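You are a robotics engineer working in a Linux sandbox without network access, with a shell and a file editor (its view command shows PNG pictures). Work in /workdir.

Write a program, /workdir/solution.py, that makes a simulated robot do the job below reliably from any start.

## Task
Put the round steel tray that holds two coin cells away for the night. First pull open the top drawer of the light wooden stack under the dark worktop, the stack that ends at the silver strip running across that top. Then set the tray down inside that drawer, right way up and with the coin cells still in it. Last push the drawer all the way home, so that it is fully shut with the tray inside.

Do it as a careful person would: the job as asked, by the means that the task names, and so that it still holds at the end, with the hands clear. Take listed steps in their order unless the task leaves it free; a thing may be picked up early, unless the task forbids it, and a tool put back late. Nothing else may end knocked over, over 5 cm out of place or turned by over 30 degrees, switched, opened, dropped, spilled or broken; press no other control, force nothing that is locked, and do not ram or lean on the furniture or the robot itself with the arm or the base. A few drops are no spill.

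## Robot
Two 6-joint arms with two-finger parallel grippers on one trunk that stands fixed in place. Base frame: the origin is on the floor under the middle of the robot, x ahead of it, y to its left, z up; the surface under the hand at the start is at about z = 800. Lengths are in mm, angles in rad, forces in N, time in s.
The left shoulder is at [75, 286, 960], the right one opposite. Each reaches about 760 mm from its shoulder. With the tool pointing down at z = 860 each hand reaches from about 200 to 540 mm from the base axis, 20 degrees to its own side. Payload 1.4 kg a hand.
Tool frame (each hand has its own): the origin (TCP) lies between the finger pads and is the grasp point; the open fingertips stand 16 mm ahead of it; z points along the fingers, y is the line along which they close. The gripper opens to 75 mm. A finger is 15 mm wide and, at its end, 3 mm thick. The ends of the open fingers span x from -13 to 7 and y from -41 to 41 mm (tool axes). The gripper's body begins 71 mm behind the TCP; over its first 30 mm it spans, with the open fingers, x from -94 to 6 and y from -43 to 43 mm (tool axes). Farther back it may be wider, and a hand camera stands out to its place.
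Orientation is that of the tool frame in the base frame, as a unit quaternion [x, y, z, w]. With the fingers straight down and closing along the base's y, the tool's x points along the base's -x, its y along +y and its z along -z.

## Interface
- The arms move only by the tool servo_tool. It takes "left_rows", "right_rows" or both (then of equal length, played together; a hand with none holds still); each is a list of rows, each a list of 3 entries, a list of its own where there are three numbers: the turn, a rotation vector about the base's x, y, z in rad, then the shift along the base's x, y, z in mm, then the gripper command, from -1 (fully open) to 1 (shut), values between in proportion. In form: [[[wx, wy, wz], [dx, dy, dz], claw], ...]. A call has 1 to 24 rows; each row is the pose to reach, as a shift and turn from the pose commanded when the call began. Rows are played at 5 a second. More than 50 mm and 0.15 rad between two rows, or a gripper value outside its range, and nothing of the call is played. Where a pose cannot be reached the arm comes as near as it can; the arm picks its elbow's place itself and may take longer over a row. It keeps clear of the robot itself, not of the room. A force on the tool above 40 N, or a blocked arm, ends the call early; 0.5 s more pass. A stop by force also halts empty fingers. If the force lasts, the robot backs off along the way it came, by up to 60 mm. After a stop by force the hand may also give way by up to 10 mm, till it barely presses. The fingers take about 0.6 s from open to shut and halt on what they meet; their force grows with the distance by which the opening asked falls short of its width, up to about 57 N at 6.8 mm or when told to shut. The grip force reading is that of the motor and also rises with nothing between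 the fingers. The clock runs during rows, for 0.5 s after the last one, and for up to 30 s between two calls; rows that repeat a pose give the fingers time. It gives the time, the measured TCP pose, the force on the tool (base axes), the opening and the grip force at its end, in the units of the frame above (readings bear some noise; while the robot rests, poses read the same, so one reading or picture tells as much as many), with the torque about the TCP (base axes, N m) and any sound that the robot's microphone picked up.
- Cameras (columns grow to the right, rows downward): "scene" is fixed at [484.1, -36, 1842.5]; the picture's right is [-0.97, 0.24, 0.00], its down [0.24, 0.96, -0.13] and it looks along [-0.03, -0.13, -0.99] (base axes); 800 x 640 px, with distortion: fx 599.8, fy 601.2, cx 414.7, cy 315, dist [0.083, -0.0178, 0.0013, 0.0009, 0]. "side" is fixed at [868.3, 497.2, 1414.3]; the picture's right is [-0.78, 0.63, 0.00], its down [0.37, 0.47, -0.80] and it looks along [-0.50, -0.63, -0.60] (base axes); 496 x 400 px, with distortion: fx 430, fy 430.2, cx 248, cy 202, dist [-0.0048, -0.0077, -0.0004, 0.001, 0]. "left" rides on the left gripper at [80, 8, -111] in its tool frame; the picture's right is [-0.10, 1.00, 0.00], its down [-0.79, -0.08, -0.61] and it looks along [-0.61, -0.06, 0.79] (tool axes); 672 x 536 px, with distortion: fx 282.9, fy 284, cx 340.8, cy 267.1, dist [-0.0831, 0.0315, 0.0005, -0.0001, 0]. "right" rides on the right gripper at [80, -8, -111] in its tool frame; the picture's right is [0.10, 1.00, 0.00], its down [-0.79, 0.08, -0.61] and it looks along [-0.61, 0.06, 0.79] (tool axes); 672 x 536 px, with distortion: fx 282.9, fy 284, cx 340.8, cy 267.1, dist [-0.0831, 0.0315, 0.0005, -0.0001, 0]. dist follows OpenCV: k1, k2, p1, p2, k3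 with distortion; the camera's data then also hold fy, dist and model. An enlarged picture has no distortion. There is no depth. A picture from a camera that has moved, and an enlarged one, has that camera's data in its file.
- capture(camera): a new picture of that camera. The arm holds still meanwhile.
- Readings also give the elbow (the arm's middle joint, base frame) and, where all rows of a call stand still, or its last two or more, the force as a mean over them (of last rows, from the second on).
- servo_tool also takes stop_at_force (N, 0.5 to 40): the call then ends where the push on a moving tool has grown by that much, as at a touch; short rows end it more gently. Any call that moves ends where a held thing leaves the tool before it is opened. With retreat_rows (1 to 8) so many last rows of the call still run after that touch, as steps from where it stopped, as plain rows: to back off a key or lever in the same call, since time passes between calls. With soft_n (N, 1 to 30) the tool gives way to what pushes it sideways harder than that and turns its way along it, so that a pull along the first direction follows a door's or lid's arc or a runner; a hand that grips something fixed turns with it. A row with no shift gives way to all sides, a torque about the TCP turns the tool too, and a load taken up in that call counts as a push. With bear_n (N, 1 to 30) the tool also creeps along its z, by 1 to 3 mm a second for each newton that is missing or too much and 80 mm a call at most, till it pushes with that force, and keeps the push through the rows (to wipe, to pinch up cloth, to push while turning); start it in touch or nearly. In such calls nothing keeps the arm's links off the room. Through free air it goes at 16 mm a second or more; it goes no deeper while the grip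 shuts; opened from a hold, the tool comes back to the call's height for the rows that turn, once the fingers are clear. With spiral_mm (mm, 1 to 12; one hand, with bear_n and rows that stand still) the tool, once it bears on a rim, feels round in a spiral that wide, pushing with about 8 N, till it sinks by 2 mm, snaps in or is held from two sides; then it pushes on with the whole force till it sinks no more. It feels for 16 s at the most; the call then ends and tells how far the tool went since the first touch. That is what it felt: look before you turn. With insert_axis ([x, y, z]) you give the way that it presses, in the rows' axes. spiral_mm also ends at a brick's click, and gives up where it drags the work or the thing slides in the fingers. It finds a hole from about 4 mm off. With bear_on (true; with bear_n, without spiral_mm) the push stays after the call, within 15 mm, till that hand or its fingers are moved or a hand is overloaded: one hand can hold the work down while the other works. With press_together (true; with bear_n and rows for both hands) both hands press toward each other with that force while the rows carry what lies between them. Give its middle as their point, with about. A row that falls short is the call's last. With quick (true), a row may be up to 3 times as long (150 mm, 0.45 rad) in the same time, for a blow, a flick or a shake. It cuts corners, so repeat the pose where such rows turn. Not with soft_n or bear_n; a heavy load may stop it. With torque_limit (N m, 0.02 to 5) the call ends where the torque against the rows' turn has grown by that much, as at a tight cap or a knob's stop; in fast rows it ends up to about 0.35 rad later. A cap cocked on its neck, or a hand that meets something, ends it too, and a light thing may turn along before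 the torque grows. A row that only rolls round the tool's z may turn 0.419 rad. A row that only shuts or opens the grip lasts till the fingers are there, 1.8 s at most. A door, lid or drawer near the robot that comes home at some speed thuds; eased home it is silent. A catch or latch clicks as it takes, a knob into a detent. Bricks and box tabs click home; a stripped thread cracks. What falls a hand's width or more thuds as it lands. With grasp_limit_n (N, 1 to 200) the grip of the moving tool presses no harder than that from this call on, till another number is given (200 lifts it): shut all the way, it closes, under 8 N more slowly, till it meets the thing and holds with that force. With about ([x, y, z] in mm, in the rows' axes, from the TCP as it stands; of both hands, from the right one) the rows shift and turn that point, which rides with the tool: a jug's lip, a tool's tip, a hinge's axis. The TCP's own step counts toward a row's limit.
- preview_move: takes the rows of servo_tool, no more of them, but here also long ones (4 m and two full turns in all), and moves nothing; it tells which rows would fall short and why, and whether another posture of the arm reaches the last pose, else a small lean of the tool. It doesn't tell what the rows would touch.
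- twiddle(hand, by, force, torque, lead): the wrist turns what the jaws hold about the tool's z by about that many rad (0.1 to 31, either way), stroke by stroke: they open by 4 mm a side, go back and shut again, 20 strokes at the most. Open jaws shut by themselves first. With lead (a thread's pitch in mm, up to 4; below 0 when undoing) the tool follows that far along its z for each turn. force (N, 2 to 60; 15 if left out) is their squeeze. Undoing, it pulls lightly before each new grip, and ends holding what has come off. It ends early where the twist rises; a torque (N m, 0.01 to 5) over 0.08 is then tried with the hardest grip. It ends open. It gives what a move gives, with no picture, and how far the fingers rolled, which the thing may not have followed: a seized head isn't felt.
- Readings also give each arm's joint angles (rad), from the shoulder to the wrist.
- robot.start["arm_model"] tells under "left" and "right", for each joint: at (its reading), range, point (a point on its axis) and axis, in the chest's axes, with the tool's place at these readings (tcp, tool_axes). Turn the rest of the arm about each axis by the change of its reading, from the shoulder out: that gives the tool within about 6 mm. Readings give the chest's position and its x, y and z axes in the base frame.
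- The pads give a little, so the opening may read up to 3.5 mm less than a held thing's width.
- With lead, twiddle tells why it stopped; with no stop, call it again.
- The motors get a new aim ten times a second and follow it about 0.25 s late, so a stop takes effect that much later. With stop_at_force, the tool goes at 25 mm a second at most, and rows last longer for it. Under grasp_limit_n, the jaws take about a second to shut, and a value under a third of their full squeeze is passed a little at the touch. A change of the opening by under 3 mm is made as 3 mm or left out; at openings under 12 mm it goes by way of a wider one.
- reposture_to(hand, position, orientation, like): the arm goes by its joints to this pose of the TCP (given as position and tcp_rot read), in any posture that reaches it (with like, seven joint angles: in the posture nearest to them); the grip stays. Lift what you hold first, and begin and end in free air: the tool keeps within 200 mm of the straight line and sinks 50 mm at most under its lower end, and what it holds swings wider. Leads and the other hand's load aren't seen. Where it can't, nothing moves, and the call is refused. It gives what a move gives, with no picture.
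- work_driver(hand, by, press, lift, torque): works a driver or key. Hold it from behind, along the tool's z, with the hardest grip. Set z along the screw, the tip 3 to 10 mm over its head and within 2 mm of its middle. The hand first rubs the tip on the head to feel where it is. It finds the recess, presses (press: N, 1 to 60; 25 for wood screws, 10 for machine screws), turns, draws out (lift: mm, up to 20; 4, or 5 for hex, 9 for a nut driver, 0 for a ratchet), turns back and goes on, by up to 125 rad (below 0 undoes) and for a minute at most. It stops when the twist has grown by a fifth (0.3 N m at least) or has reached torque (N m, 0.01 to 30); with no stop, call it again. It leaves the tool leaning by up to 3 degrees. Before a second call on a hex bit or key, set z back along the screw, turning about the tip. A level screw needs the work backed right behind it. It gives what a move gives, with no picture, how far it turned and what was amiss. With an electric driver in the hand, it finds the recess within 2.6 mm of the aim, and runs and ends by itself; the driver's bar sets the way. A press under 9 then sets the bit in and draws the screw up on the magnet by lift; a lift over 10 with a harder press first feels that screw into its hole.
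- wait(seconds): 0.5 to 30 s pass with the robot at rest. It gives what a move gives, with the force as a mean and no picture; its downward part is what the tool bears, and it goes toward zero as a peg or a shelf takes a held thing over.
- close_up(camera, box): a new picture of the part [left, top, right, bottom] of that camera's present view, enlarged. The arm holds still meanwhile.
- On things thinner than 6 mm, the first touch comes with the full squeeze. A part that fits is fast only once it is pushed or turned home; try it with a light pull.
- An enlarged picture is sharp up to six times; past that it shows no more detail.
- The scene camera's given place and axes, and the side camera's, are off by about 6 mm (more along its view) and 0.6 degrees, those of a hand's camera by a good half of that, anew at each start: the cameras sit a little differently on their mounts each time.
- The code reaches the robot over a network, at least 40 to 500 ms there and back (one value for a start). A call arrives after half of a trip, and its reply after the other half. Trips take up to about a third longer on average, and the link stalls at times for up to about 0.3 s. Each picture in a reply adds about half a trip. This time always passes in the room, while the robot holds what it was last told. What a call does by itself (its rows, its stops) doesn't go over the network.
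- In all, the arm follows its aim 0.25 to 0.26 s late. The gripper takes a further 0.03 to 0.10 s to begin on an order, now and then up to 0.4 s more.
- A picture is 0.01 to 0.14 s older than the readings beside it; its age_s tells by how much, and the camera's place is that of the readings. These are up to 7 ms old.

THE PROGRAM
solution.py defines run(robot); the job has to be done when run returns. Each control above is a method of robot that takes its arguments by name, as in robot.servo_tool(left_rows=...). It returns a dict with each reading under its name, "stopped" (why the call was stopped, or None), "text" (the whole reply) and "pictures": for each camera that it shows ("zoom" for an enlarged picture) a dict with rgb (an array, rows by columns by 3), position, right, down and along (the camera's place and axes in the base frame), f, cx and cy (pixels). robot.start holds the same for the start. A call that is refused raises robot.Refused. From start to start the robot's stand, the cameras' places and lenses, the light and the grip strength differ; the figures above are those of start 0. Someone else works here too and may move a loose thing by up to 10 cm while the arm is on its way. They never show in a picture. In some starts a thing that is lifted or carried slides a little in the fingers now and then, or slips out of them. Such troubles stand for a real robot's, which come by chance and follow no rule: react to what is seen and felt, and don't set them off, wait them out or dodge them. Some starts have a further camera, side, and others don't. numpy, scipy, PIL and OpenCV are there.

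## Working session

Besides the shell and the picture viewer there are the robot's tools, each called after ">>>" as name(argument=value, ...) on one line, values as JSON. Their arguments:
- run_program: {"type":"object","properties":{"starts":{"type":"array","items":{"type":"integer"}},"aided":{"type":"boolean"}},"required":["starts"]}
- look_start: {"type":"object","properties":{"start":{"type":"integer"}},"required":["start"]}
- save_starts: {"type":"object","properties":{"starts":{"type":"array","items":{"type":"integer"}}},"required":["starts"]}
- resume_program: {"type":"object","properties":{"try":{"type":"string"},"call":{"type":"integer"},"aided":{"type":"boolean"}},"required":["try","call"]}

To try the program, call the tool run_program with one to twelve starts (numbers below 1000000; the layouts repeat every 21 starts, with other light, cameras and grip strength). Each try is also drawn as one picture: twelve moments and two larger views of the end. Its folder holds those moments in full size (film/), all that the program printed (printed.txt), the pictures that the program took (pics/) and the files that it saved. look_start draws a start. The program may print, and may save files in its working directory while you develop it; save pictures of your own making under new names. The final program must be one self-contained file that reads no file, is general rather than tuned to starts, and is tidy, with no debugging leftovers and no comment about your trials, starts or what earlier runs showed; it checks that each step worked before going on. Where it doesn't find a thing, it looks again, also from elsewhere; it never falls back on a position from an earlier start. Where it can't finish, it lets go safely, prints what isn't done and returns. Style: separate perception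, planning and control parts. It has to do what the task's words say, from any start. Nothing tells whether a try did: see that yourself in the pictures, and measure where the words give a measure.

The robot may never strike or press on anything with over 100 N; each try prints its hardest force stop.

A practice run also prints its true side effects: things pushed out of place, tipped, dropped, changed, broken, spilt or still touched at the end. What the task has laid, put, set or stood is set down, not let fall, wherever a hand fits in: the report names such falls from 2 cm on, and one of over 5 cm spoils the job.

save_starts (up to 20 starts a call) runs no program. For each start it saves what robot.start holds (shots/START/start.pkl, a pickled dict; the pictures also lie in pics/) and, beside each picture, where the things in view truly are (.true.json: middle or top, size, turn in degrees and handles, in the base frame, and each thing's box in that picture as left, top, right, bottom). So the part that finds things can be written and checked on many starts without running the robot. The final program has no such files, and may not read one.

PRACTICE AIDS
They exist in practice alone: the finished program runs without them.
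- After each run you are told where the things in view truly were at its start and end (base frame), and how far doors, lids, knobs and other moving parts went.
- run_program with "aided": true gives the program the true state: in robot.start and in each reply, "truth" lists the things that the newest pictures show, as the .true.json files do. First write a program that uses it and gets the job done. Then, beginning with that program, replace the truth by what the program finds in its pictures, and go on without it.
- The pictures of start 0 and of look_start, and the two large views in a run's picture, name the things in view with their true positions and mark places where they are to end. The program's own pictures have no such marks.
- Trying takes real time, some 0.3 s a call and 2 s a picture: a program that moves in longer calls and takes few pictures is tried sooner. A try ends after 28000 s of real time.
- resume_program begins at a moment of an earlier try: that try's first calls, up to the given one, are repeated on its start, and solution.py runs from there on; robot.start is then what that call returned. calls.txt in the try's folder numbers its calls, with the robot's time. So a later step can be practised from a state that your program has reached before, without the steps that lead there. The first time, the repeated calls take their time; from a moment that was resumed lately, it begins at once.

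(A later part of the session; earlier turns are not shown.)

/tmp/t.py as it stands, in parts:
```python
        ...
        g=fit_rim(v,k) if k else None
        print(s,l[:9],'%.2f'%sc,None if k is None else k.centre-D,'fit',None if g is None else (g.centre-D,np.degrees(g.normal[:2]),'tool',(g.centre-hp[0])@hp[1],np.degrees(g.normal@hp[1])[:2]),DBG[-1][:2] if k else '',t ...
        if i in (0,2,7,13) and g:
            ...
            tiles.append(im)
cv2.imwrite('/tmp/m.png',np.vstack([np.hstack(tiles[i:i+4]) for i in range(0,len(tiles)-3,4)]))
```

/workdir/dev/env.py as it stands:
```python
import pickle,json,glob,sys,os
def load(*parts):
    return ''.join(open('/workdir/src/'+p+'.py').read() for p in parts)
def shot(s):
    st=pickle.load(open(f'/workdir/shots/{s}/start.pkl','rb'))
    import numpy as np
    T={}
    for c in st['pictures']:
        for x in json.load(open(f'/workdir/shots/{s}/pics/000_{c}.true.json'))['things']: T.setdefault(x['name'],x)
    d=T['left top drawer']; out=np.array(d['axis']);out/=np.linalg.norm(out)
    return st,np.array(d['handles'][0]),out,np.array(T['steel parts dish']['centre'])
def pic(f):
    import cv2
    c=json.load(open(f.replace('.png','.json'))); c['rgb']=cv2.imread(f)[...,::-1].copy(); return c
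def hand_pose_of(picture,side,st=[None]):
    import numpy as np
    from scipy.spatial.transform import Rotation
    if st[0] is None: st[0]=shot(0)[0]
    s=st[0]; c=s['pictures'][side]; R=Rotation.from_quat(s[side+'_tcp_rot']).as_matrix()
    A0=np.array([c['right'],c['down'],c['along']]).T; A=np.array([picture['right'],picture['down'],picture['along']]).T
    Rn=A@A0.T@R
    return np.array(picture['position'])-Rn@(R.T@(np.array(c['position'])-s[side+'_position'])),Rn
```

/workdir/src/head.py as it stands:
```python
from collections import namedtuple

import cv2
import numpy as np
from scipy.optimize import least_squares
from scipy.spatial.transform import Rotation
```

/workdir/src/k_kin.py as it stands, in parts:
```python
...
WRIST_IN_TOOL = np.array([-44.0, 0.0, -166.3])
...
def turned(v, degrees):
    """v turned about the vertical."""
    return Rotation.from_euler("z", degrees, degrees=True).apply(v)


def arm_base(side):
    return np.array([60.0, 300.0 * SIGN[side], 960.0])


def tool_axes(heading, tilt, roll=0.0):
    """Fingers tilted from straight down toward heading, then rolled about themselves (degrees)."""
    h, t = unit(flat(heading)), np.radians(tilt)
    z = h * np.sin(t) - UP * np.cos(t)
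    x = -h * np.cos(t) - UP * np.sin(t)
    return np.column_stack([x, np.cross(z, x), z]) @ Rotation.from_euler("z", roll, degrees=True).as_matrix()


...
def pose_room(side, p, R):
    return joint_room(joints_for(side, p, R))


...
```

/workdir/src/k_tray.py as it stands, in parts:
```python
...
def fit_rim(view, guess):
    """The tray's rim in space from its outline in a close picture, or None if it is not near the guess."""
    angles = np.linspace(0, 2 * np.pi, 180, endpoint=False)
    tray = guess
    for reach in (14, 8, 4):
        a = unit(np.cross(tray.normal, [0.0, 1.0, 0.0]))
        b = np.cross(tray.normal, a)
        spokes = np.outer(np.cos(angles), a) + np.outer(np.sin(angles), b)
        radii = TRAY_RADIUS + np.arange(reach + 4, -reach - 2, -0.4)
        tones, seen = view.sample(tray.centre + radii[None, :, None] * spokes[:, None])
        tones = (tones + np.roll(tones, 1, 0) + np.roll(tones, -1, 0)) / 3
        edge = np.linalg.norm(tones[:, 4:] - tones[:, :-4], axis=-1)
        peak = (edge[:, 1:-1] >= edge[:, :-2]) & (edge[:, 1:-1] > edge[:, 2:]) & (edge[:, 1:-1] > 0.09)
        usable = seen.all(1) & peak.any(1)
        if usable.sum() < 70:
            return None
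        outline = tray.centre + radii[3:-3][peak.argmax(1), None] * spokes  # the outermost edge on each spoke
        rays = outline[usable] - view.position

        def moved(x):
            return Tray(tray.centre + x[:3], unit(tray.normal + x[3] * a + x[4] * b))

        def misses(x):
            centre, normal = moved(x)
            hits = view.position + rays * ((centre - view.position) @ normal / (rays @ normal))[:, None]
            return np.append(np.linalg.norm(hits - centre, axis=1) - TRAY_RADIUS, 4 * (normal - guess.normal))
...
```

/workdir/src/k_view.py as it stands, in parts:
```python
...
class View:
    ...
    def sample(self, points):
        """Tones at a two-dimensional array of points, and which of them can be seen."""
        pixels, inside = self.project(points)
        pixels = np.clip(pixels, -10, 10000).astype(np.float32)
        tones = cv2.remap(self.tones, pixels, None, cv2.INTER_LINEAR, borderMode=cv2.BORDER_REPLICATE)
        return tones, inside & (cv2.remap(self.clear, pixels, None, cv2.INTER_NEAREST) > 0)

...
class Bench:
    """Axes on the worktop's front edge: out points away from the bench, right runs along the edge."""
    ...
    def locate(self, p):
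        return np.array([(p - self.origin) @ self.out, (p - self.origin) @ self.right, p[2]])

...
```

View /tmp/m2.png

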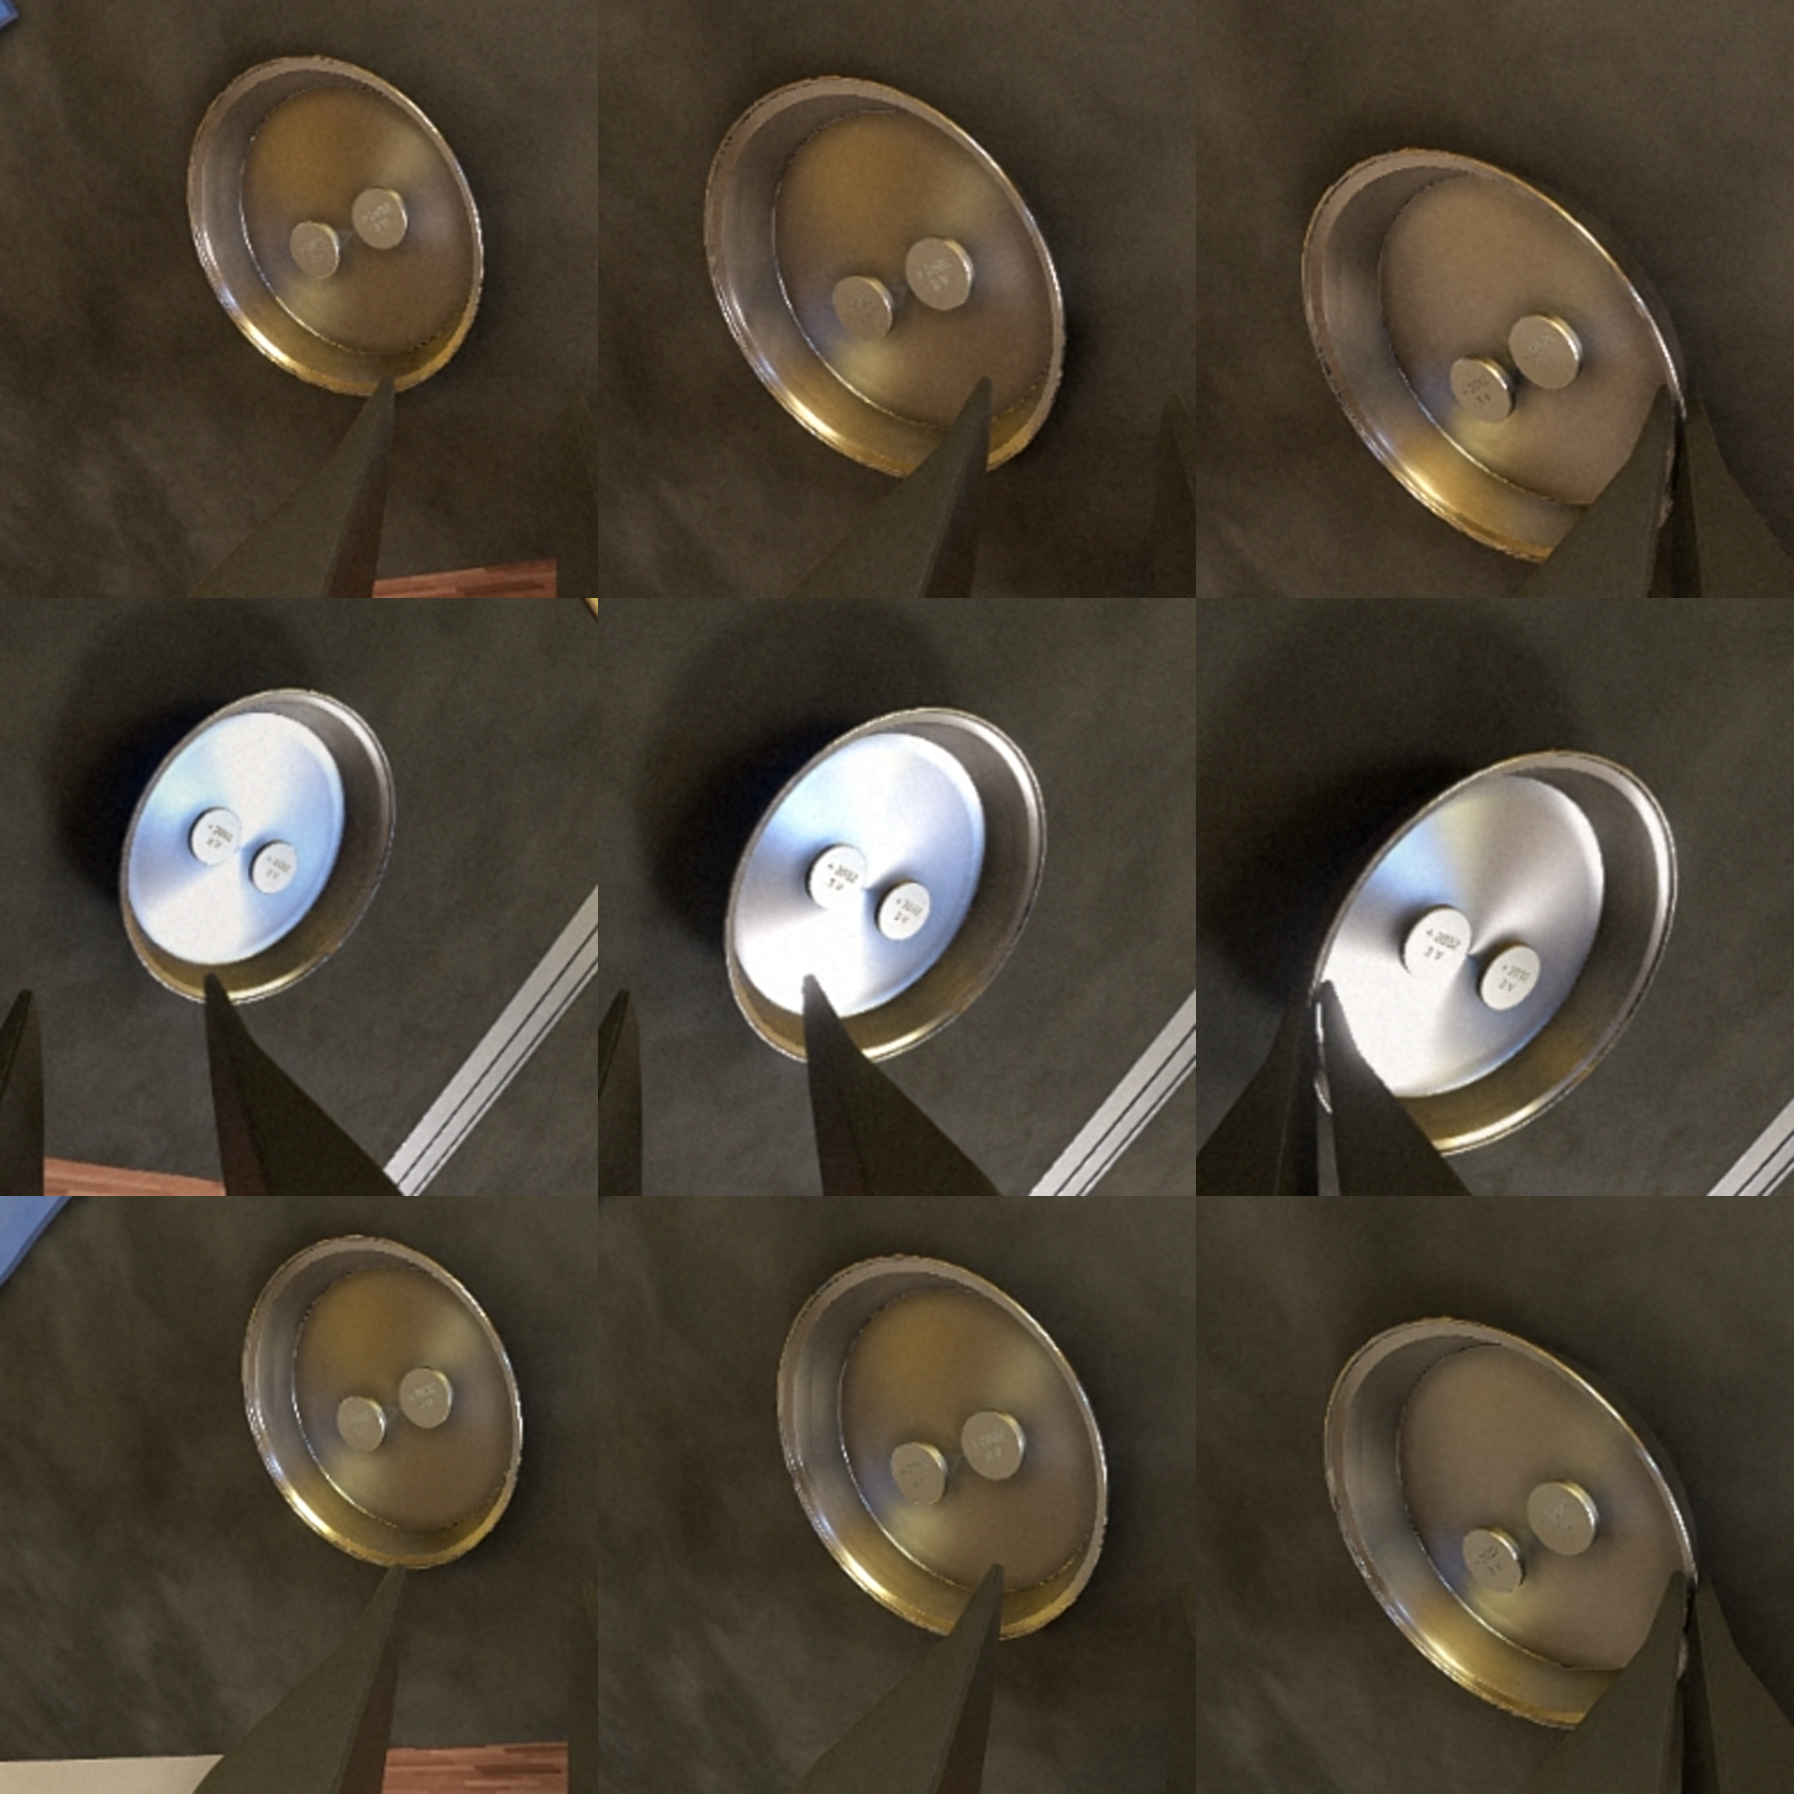

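```bash
cd /workdir/src; python - <<'E'
s=open('k_tray.py').read()
old=s[s.index("        radii = TRAY_RADIUS + np.arange(reach + 4"):s.index("        rays = outline[usable]")]
new='''        radii = TRAY_RADIUS + np.arange(reach + 3, -reach - 3, -0.3)
        tones, seen = view.sample(tray.centre + radii[None, :, None] * spokes[:, None])
        light = uniform_filter1d(np.log(np.exp(tones[..., 0]) + 25), 5, axis=0, mode="wrap")
        edge = np.abs(light[:, 7:-3] - light[:, 3:-7] - 0.4 * (light[:, 3:-7] - light[:, :-10]))
        edge = np.tanh(edge / 0.1)
        outside = np.maximum.accumulate(np.pad(edge, ((0, 0), (6, 0)))[:, :-6], axis=1)
        merit = edge - outside + 0.05 * np.abs(light[:, 7:-3] - light[:, 3:-7])
        usable = seen.all(1) & (merit.max(1) > 0.25)
        if usable.sum() < 60:
            return None
        outline = tray.centre + radii[5:-5][merit.argmax(1), None] * spokes  # the outermost edge on each spoke
'''
s=s.replace(old,new).replace("for reach in (14, 8, 4):","for reach in (10, 6, 3):")
open('k_tray.py','w').write(s)
h=open('head.py').read().replace("from scipy.optimize","from scipy.ndimage import uniform_filter1d\nfrom scipy.optimize"); open('head.py','w').write(h)
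E
sed -i "s/DBG\[-1\]\[:2\] if k else ''/DBG[-1][:2] if isinstance(DBG[-1],tuple) else ''/; s#/tmp/m.png#/tmp/m2.png#" /tmp/t.py; python /tmp/t.py | sed 's/array//g;s/np.int64//g' | awk 'NR%24<5 || NR%24==8 || NR%24>12 && NR%24<17 || NR%24==0'
```

```text
0 hover 130 0.54 [2.8 0.  0. ] fit (([ 1.5, -0.3,  7.7]), ([-2.8, -3.7]), 'tool', ([ -1.2, -53.6, 144.2]), ([  2.9, -18.3])) ((167), (167)) 0 0.02
0 hover 80  0.52 [ 1.4 -1.4  0. ] fit (([ 0.9, -2.3,  6.8]), ([-2.2, -3.6]), 'tool', ([  0.5, -51.8,  95.4]), ([  2.9, -18.7])) ((154), (155)) 0 0.02
0 hover 40  0.44 [ 1.4 -4.2  0. ] fit (([-2.1, -5.2,  9.3]), ([-1.6, -2.1]), 'tool', ([  1.3, -54.6,  43.4]), ([  1.7, -19. ])) ((120), (144)) 0 0.02
0 down 20 t 0.48 [ 0.  -2.8  0. ] fit (([-1.2, -4.3,  6.9]), ([-1.8, -2.7]), 'tool', ([  0.4, -52.4,  33.1]), ([  2.2, -19.1])) ((125), (143)) 0 0.02
0 down -5 t 0.35 [-1.4 -4.2  0. ] fit (([-1.7, -3.8,  5.6]), ([-2.7, -2.8]), 'tool', ([ -0.5, -49.9,  11.7]), ([  2.3, -18.7])) ((107), (141)) 0 0.02
0 closed t  0.42 [11.3  5.7  0. ] fit (([-5.1, -4.1,  9. ]), ([-2.4,  1.2]), 'tool', ([ -5.3, -44.2,  14.5]), ([ -1.4, -20.3])) ((99), (115)) 4 0.02
0 lift t 29 0.46 [8.5 2.8 0. ] fit (([-2.1, -3.3,  9.1]), ([2.6, 1.8]), 'tool', ([ -5.8, -44.5,  16. ]), ([ -1.3, -21.3])) ((96), (114)) 7 0.03
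0 lift t 31 0.43 [8.5 2.8 0. ] fit (([3.6, 0.2, 6.6]), ([4.3, 0.8]), 'tool', ([ -7.8, -48. ,  20.8]), ([ -0.2, -22.4])) ((106), (117)) 7 0.02
0 back t 34 0.49 [2.8 2.8 0. ] fit (([-0.6,  0.6,  5.4]), ([5.7, 1.4]), 'tool', ([ -7.5, -47.5,  19.8]), ([ -0.5, -22.5])) ((113), (117)) 8 0.02
0 open t 45 0.45 [-1.4 -1.4  0. ] fit (([-1.6, -1.6,  4.6]), ([-2.3, -3.3]), 'tool', ([ -4.6, -44.2,  10.3]), ([  2.9, -19.5])) ((96), (116)) 0 0.02
0 away t 47 0.45 [ 2.8 -0.   0. ] fit (([ 0.4, -1.2,  7.9]), ([-1.9, -3.5]), 'tool', ([ -6.5, -53.5,  83.5]), ([  3.3, -18.2])) ((137), (146)) 0 0.02
1 hover 130 0.69 [ 0.  -8.5  0. ] fit (([-1.8, -8.1,  4.3]), ([-1.1,  1.4]), 'tool', ([-10.1,  52.9, 149.7]), ([ 0.8, 20.5])) ((164), (164)) 0 0.02
1 hover 80  0.64 [-1.4 -4.2  0. ] fit (([-0.2, -6. ,  1.2]), ([-1. ,  1.7]), 'tool', ([ -8. ,  51.8, 101.9]), ([ 1.2, 20.9])) ((150), (153)) 0 0.02
1 hover 40  0.61 [-1.4 -4.2  0. ] fit (([-0.2, -5.1,  0.3]), ([-1.1,  1.7]), 'tool', ([-6.5, 53.9, 62.8]), ([ 1.3, 20.2])) ((145), (146)) 0 0.02
1 down 0 t  0.62 [-2.8 -2.8  0. ] fit (([-0. , -4.5, -0.5]), ([-1.3,  1.5]), 'tool', ([-6.4, 53.1, 25.6]), ([ 1.1, 20. ])) ((126), (141)) 0 0.02
1 G t 25.6  0.62 [-2.8 -2.8  0. ] fit (([ 0.1, -4.5, -0.3]), ([-1.3,  1.7]), 'tool', ([-7. , 53. , 22.8]), ([ 1.3, 19.6])) ((116), (140)) 0 0.02
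1 closed t  0.53 [ 0.  -2.8  0. ] fit (([ 0.1, -4.1,  0.6]), ([0. , 0.4]), 'tool', ([-7.7, 48.8, 23.2]), ([ 0.5, 22. ])) ((104), (121)) 1 0.02
1 lift t 29 0.57 [ 0.  -5.7  0. ] fit (([-4.7, -3.2,  5.1]), ([ 0.8, -1.6]), 'tool', ([-6.1, 44.4, 18.7]), ([-1.2, 21.3])) ((103), (118)) 4 0.02
1 lift t 31 0.50 [ 1.4 -7.1  0. ] fit (([-3. , -5. ,  5.5]), ([ 5. , -2.5]), 'tool', ([-6.4, 44.8, 19.5]), ([-1.2, 21.7])) ((109), (120)) 8 0.02
1 down -15  0.50 [-4.2 -4.2  0. ] fit (([-4.8, -4.6,  1.4]), ([-1.4, -0. ]), 'tool', ([-6.6, 45.6, 19.6]), ([-0.1, 20.9])) ((116), (122)) 1 0.02
1 open t 43 0.64 [-4.2 -4.2  0. ] fit (([-0.3, -6.5, -0.8]), ([-1.1,  1.6]), 'tool', ([-8. , 48.3, 24.9]), ([ 1.6, 20.9])) ((123), (141)) 0 0.02
1 away t 46 0.62 [-1.4 -7.1  0. ] fit (([-1.2, -8.9,  1.3]), ([-1. ,  1.7]), 'tool', ([-10.7,  57.2,  93. ]), ([ 1.7, 19.4])) ((140), (141)) 0 0.02
2 hover 130 0.66 [-11.3  -8.5   0. ] fit (([-7.6, -7.2, -7.8]), ([ 1., -2.]), 'tool', ([  3.3, -35.6, 157. ]), ([  1.7, -22.3])) ((176), (180)) 0 0.02
2 hover 80  0.66 [-11.3 -11.3   0. ] fit (([-5.3, -9.2, -7.2]), ([ 1.7, -2.1]), 'tool', ([  5.1, -38.6, 106.1]), ([  2.1, -23. ])) ((159), (162)) 0 0.02
2 down 5 t  0.59 [ -9.9 -12.7   0. ] fit (([-2.4, -7.8, -7.3]), ([ 1.7, -1.7]), 'tool', ([  3.5, -45.4,  34.8]), ([  1.9, -22.3])) ((133), (147)) 0 0.02
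2 down -20  0.54 [ -9.9 -15.6   0. ] fit (([-2.2, -7.6, -7.7]), ([ 1.4, -1.6]), 'tool', ([  2.9, -46.2,  16.2]), ([  1.6, -23. ])) ((120), (144)) 0 0.03
2 G t 36.6  0.59 [ -8.5 -11.3   0. ] fit (([-3.1, -7. , -6. ]), ([ 1.7, -1.2]), 'tool', ([  2.8, -42.2,  26.3]), ([  1.4, -22.2])) ((133), (143)) 0 0.02
2 closed t  0.56 [ -8.5 -14.1   0. ] fit (([-4.9, -8.8, -4.6]), ([-0.5,  2.3]), 'tool', ([ -2.6, -42.9,  25.1]), ([ -2.3, -21. ])) ((103), (122)) 4 0.02
2 lift t 41 0.53 [ -9.9 -12.7   0. ] fit (([-4.3, -6.8, -4.7]), ([1.9, 1.9]), 'tool', ([ -2.7, -43.4,  26.9]), ([ -1.5, -21.6])) ((100), (121)) 4 0.03
2 down -10  0.56 [ -9.9 -12.7   0. ] fit (([-4.8, -6. , -6. ]), ([0.2, 1.1]), 'tool', ([ -2.6, -43.2,  25.4]), ([ -1.6, -21.1])) ((102), (122)) 3 0.03
2 down -15  0.56 [ -9.9 -12.7   0. ] fit (([-5.1, -6.3, -5.7]), ([-0.3,  1.7]), 'tool', ([ -2.8, -42.8,  24.2]), ([ -2.2, -20.8])) ((108), (122)) 3 0.03
2 open t 61 0.53 [ -9.9 -12.7   0. ] fit (([-3.1, -6.5, -7.7]), ([ 0.9, -2.1]), 'tool', ([ -1.6, -42.4,  20.2]), ([  1.8, -22.1])) ((99), (123)) 0 0.02
2 away t 64 0.67 [-9.9 -9.9  0. ] fit (([-4.8, -7.1, -7.4]), ([ 1.5, -1.6]), 'tool', ([ -1.8, -46.3,  98.2]), ([  1.6, -21.6])) ((147), (153)) 0 0.02
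```

View /tmp/m2.png

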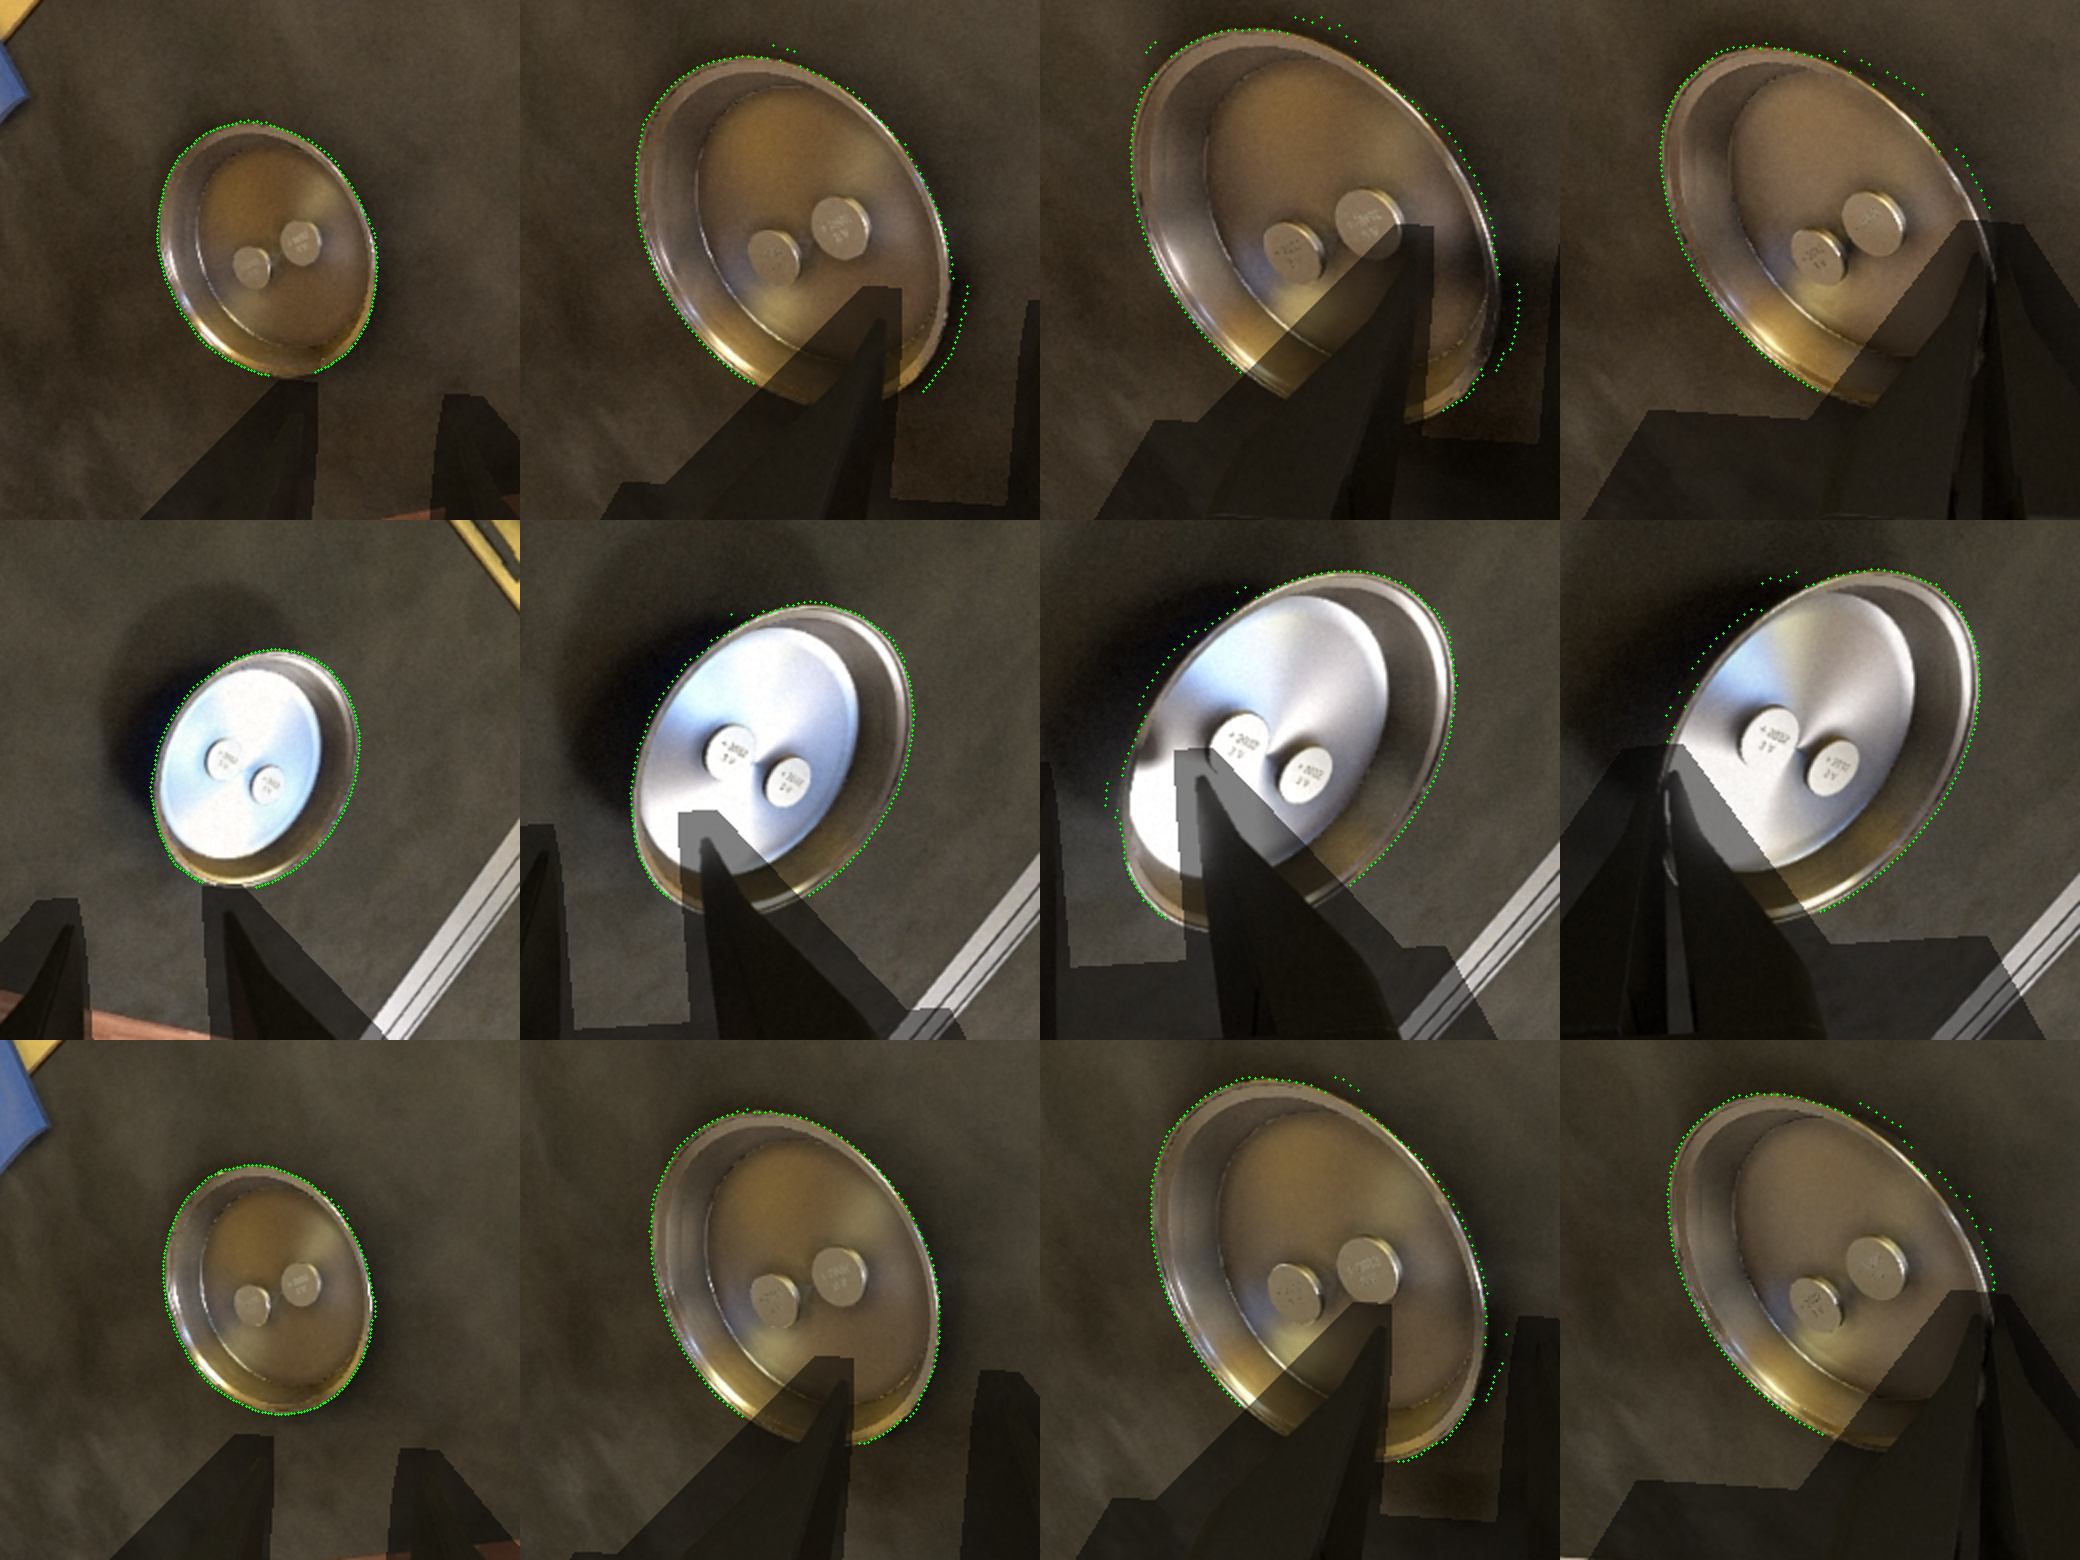

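```bash
cd /workdir; cat > /tmp/t3.py <<'E'
import sys; sys.path.insert(0,'/workdir/dev')
from env import *
exec(load('head','k_const','k_kin','k_view'))
np.set_printoptions(precision=0, suppress=True, linewidth=200)
for s,side in ((0,'left'),(1,'right'),(2,'left')):
    st,H,out,D=shot(s); b=Bench(H+3*out,out)
    print(s,side,b.locate(arm_base(side)))
    for spot in (-190,-160,-120,100,130,160,190):
      for yaw in (10,25,-15):
        way=np.sign(spot-b.locate(arm_base(side))[1]); o=[]
        for oo in (-20,100,200,260,300,330,365):
            best=None
            for pitch in np.arange(0,-60,-1.):
                R=tool_axes(turned(-b.out,-yaw*way),90+pitch,90*way); tip=np.array([0,-np.sign(R[2,1])*9,16]); p=b.at(oo,spot,750)-R@tip
                if pose_room(side,p,R)>0.05: best=pitch;break
            o.append(best if best is not None else np.nan)
        print('  spot',spot,'yaw',yaw,np.array(o),'W',p+R@WRIST_IN_TOOL)
E
python /tmp/t3.py
```

```text
0 left [659.  47. 960.]
  spot -190 yaw 10 [  0.   0. -10. -14. -16. -17. -17.] W [320. 394. 812.]
  spot -190 yaw 25 [  0.  -3. -15. -20. -23. -25. -26.] W [300. 356. 838.]
  spot -190 yaw -15 [nan  0.  0. -3. -4. -3. -2.] W [382. 439. 765.]
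  spot -160 yaw 10 [  0.  -1. -13. -17. -19. -20. -21.] W [302. 370. 824.]
  spot -160 yaw 25 [  0.  -5. -17. -23. -26. -28. -29.] W [283. 333. 846.]
  spot -160 yaw -15 [nan  0. -2. -5. -5. -5. -4.] W [361. 417. 772.]
  spot -120 yaw 10 [  0.  -5. -16. -21. -24. -25. -26.] W [280. 338. 838.]
  spot -120 yaw 25 [  0.  -7. -19. -25. -29. -31. -34.] W [263. 301. 859.]
  spot -120 yaw -15 [-12.   0.  -5.  -8.  -9.  -8.  -7.] W [334. 388. 781.]
  spot 100 yaw 10 [  0. -10. -22. -29. -33. -36. -39.] W [116. 141. 872.]
  spot 100 yaw 25 [  0. -10. -22. -29. -33. -37. -45.] W [147. 155. 885.]
  spot 100 yaw -15 [  0.  -3. -14. -19. -22. -23. -24.] W [ 67.  98. 832.]
  spot 130 yaw 10 [  0.  -9. -21. -27. -31. -34. -36.] W [ 91. 125. 864.]
  spot 130 yaw 25 [  0. -10. -22. -29. -33. -36. -40.] W [122. 144. 874.]
  spot 130 yaw -15 [  0.  -1. -12. -16. -18. -19. -18.] W [ 39.  80. 815.]
  spot 160 yaw 10 [  0.  -8. -20. -25. -29. -31. -33.] W [ 67. 108. 857.]
  spot 160 yaw 25 [  0.  -9. -21. -28. -32. -35. -38.] W [ 99. 127. 869.]
  spot 160 yaw -15 [  0.   0. -10. -13. -14. -15. -13.] W [ 14.  62. 800.]
  spot 190 yaw 10 [  0.  -6. -18. -23. -26. -28. -29.] W [ 41.  93. 846.]
  spot 190 yaw 25 [  0.  -8. -20. -27. -30. -33. -36.] W [ 76. 109. 864.]
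  spot 190 yaw -15 [ -2.   0.  -7. -10. -11. -11.  -9.] W [-10.  42. 787.]
1 right [ 609. -144.  960.]
  spot -190 yaw 10 [  0. -17. -28. -34. -38. -46. -56.] W [ 110. -147.  906.]
  spot -190 yaw 25 [  0. -16. -27. -34. -39. -50. -59.] W [ 130. -161.  911.]
  spot -190 yaw -15 [  0.  -9. -19. -23. -25. -25. -23.] W [  36. -139.  830.]
  spot -160 yaw 10 [  0. -17. -28. -35. -39. -50. -59.] W [ 136. -161.  911.]
  spot -160 yaw 25 [  0. -16. -27. -33. -38. -51.  nan] W [ 151. -182.  911.]
  spot -160 yaw -15 [  0. -11. -21. -26. -29. -31. -41.] W [  86. -144.  876.]
  spot -120 yaw 10 [  0. -17. -28. -35. -39. -49. -58.] W [ 202. -231.  909.]
  spot -120 yaw 25 [  0. -16. -27. -34. -38. -51.  nan] W [ 184. -215.  911.]
  spot -120 yaw -15 [  0. -11. -21. -26. -28. -30. -30.] W [ 211. -299.  849.]
  spot 100 yaw 10 [  0.  -4. -13. -16. -16. -16. -14.] W [ 288. -436.  803.]
  spot 100 yaw 25 [  0.  -9. -19. -23. -25. -25. -25.] W [ 269. -396.  835.]
  spot 100 yaw -15 [-8.  0. -2. -3. -3. -3. -5.] W [ 353. -479.  775.]
  spot 130 yaw 10 [  0.  -1. -10. -12. -13. -12. -11.] W [ 307. -459.  794.]
  spot 130 yaw 25 [  0.  -6. -16. -20. -21. -22. -21.] W [ 285. -420.  824.]
  spot 130 yaw -15 [nan  0.  0. -2. -2. -5. -5.] W [ 374. -500.  775.]
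  spot 160 yaw 10 [  0.   0.  -7.  -9. -10.  -9.  -8.] W [ 326. -481.  784.]
  spot 160 yaw 25 [  0.  -3. -13. -16. -18. -18. -18.] W [ 303. -442.  815.]
  spot 160 yaw -15 [nan  0.  0. -1. -1. -5. -4.] W [ 395. -521.  772.]
  spot 190 yaw 10 [-1.  0. -4. -6. -7. -7. -6.] W [ 347. -503.  778.]
  spot 190 yaw 25 [  0.   0. -10. -13. -14. -15. -14.] W [ 320. -465.  803.]
  spot 190 yaw -15 [nan  0.  0.  0. -3. -5. -5.] W [ 417. -542.  775.]
2 left [609.  47. 960.]
  spot -190 yaw 10 [  0.  -5. -14. -16. -17. -17. -15.] W [283. 430. 806.]
  spot -190 yaw 25 [  0.  -9. -19. -24. -25. -26. -26.] W [265. 391. 838.]
  spot -190 yaw -15 [-4.  0. -3. -4. -3. -3. -5.] W [348. 473. 775.]
  spot -160 yaw 10 [  0.  -8. -17. -20. -21. -20. -19.] W [265. 407. 818.]
  spot -160 yaw 25 [  0. -11. -22. -26. -29. -30. -30.] W [250. 367. 849.]
  spot -160 yaw -15 [ 0.  0. -5. -5. -5. -3. -5.] W [327. 452. 775.]
  spot -120 yaw 10 [  0. -11. -20. -24. -26. -26. -25.] W [244. 374. 835.]
  spot -120 yaw 25 [  0. -14. -24. -30. -33. -34. -36.] W [232. 335. 864.]
  spot -120 yaw -15 [ 0. -1. -8. -9. -8. -6. -5.] W [298. 424. 775.]
  spot 100 yaw 10 [  0. -16. -28. -34. -37. -45. -54.] W [102. 146. 903.]
  spot 100 yaw 25 [  0. -16. -28. -34. -39. -50. -59.] W [124. 155. 911.]
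  spot 100 yaw -15 [  0.  -9. -18. -22. -24. -24. -21.] W [ 28. 135. 824.]
  spot 130 yaw 10 [  0. -15. -26. -32. -35. -37. -48.] W [ 72. 137. 891.]
  spot 130 yaw 25 [  0. -16. -27. -34. -38. -46. -55.] W [ 99. 145. 904.]
  spot 130 yaw -15 [  0.  -7. -15. -18. -19. -18. -12.] W [ -1. 118. 797.]
  spot 160 yaw 10 [  0. -14. -24. -29. -32. -34. -35.] W [ 34. 140. 862.]
  spot 160 yaw 25 [  0. -15. -27. -33. -37. -39. -50.] W [ 74. 136. 895.]
  spot 160 yaw -15 [  0.  -5. -13. -15. -14. -12.  -7.] W [-25.  99. 781.]
  spot 190 yaw 10 [  0. -12. -22. -27. -29. -30. -29.] W [  6. 128. 846.]
  spot 190 yaw 25 [  0. -15. -26. -31. -35. -37. -41.] W [ 45. 135. 876.]
  spot 190 yaw -15 [  0.  -3. -10. -11. -10.  -8.  -4.] W [-48.  78. 772.]
```

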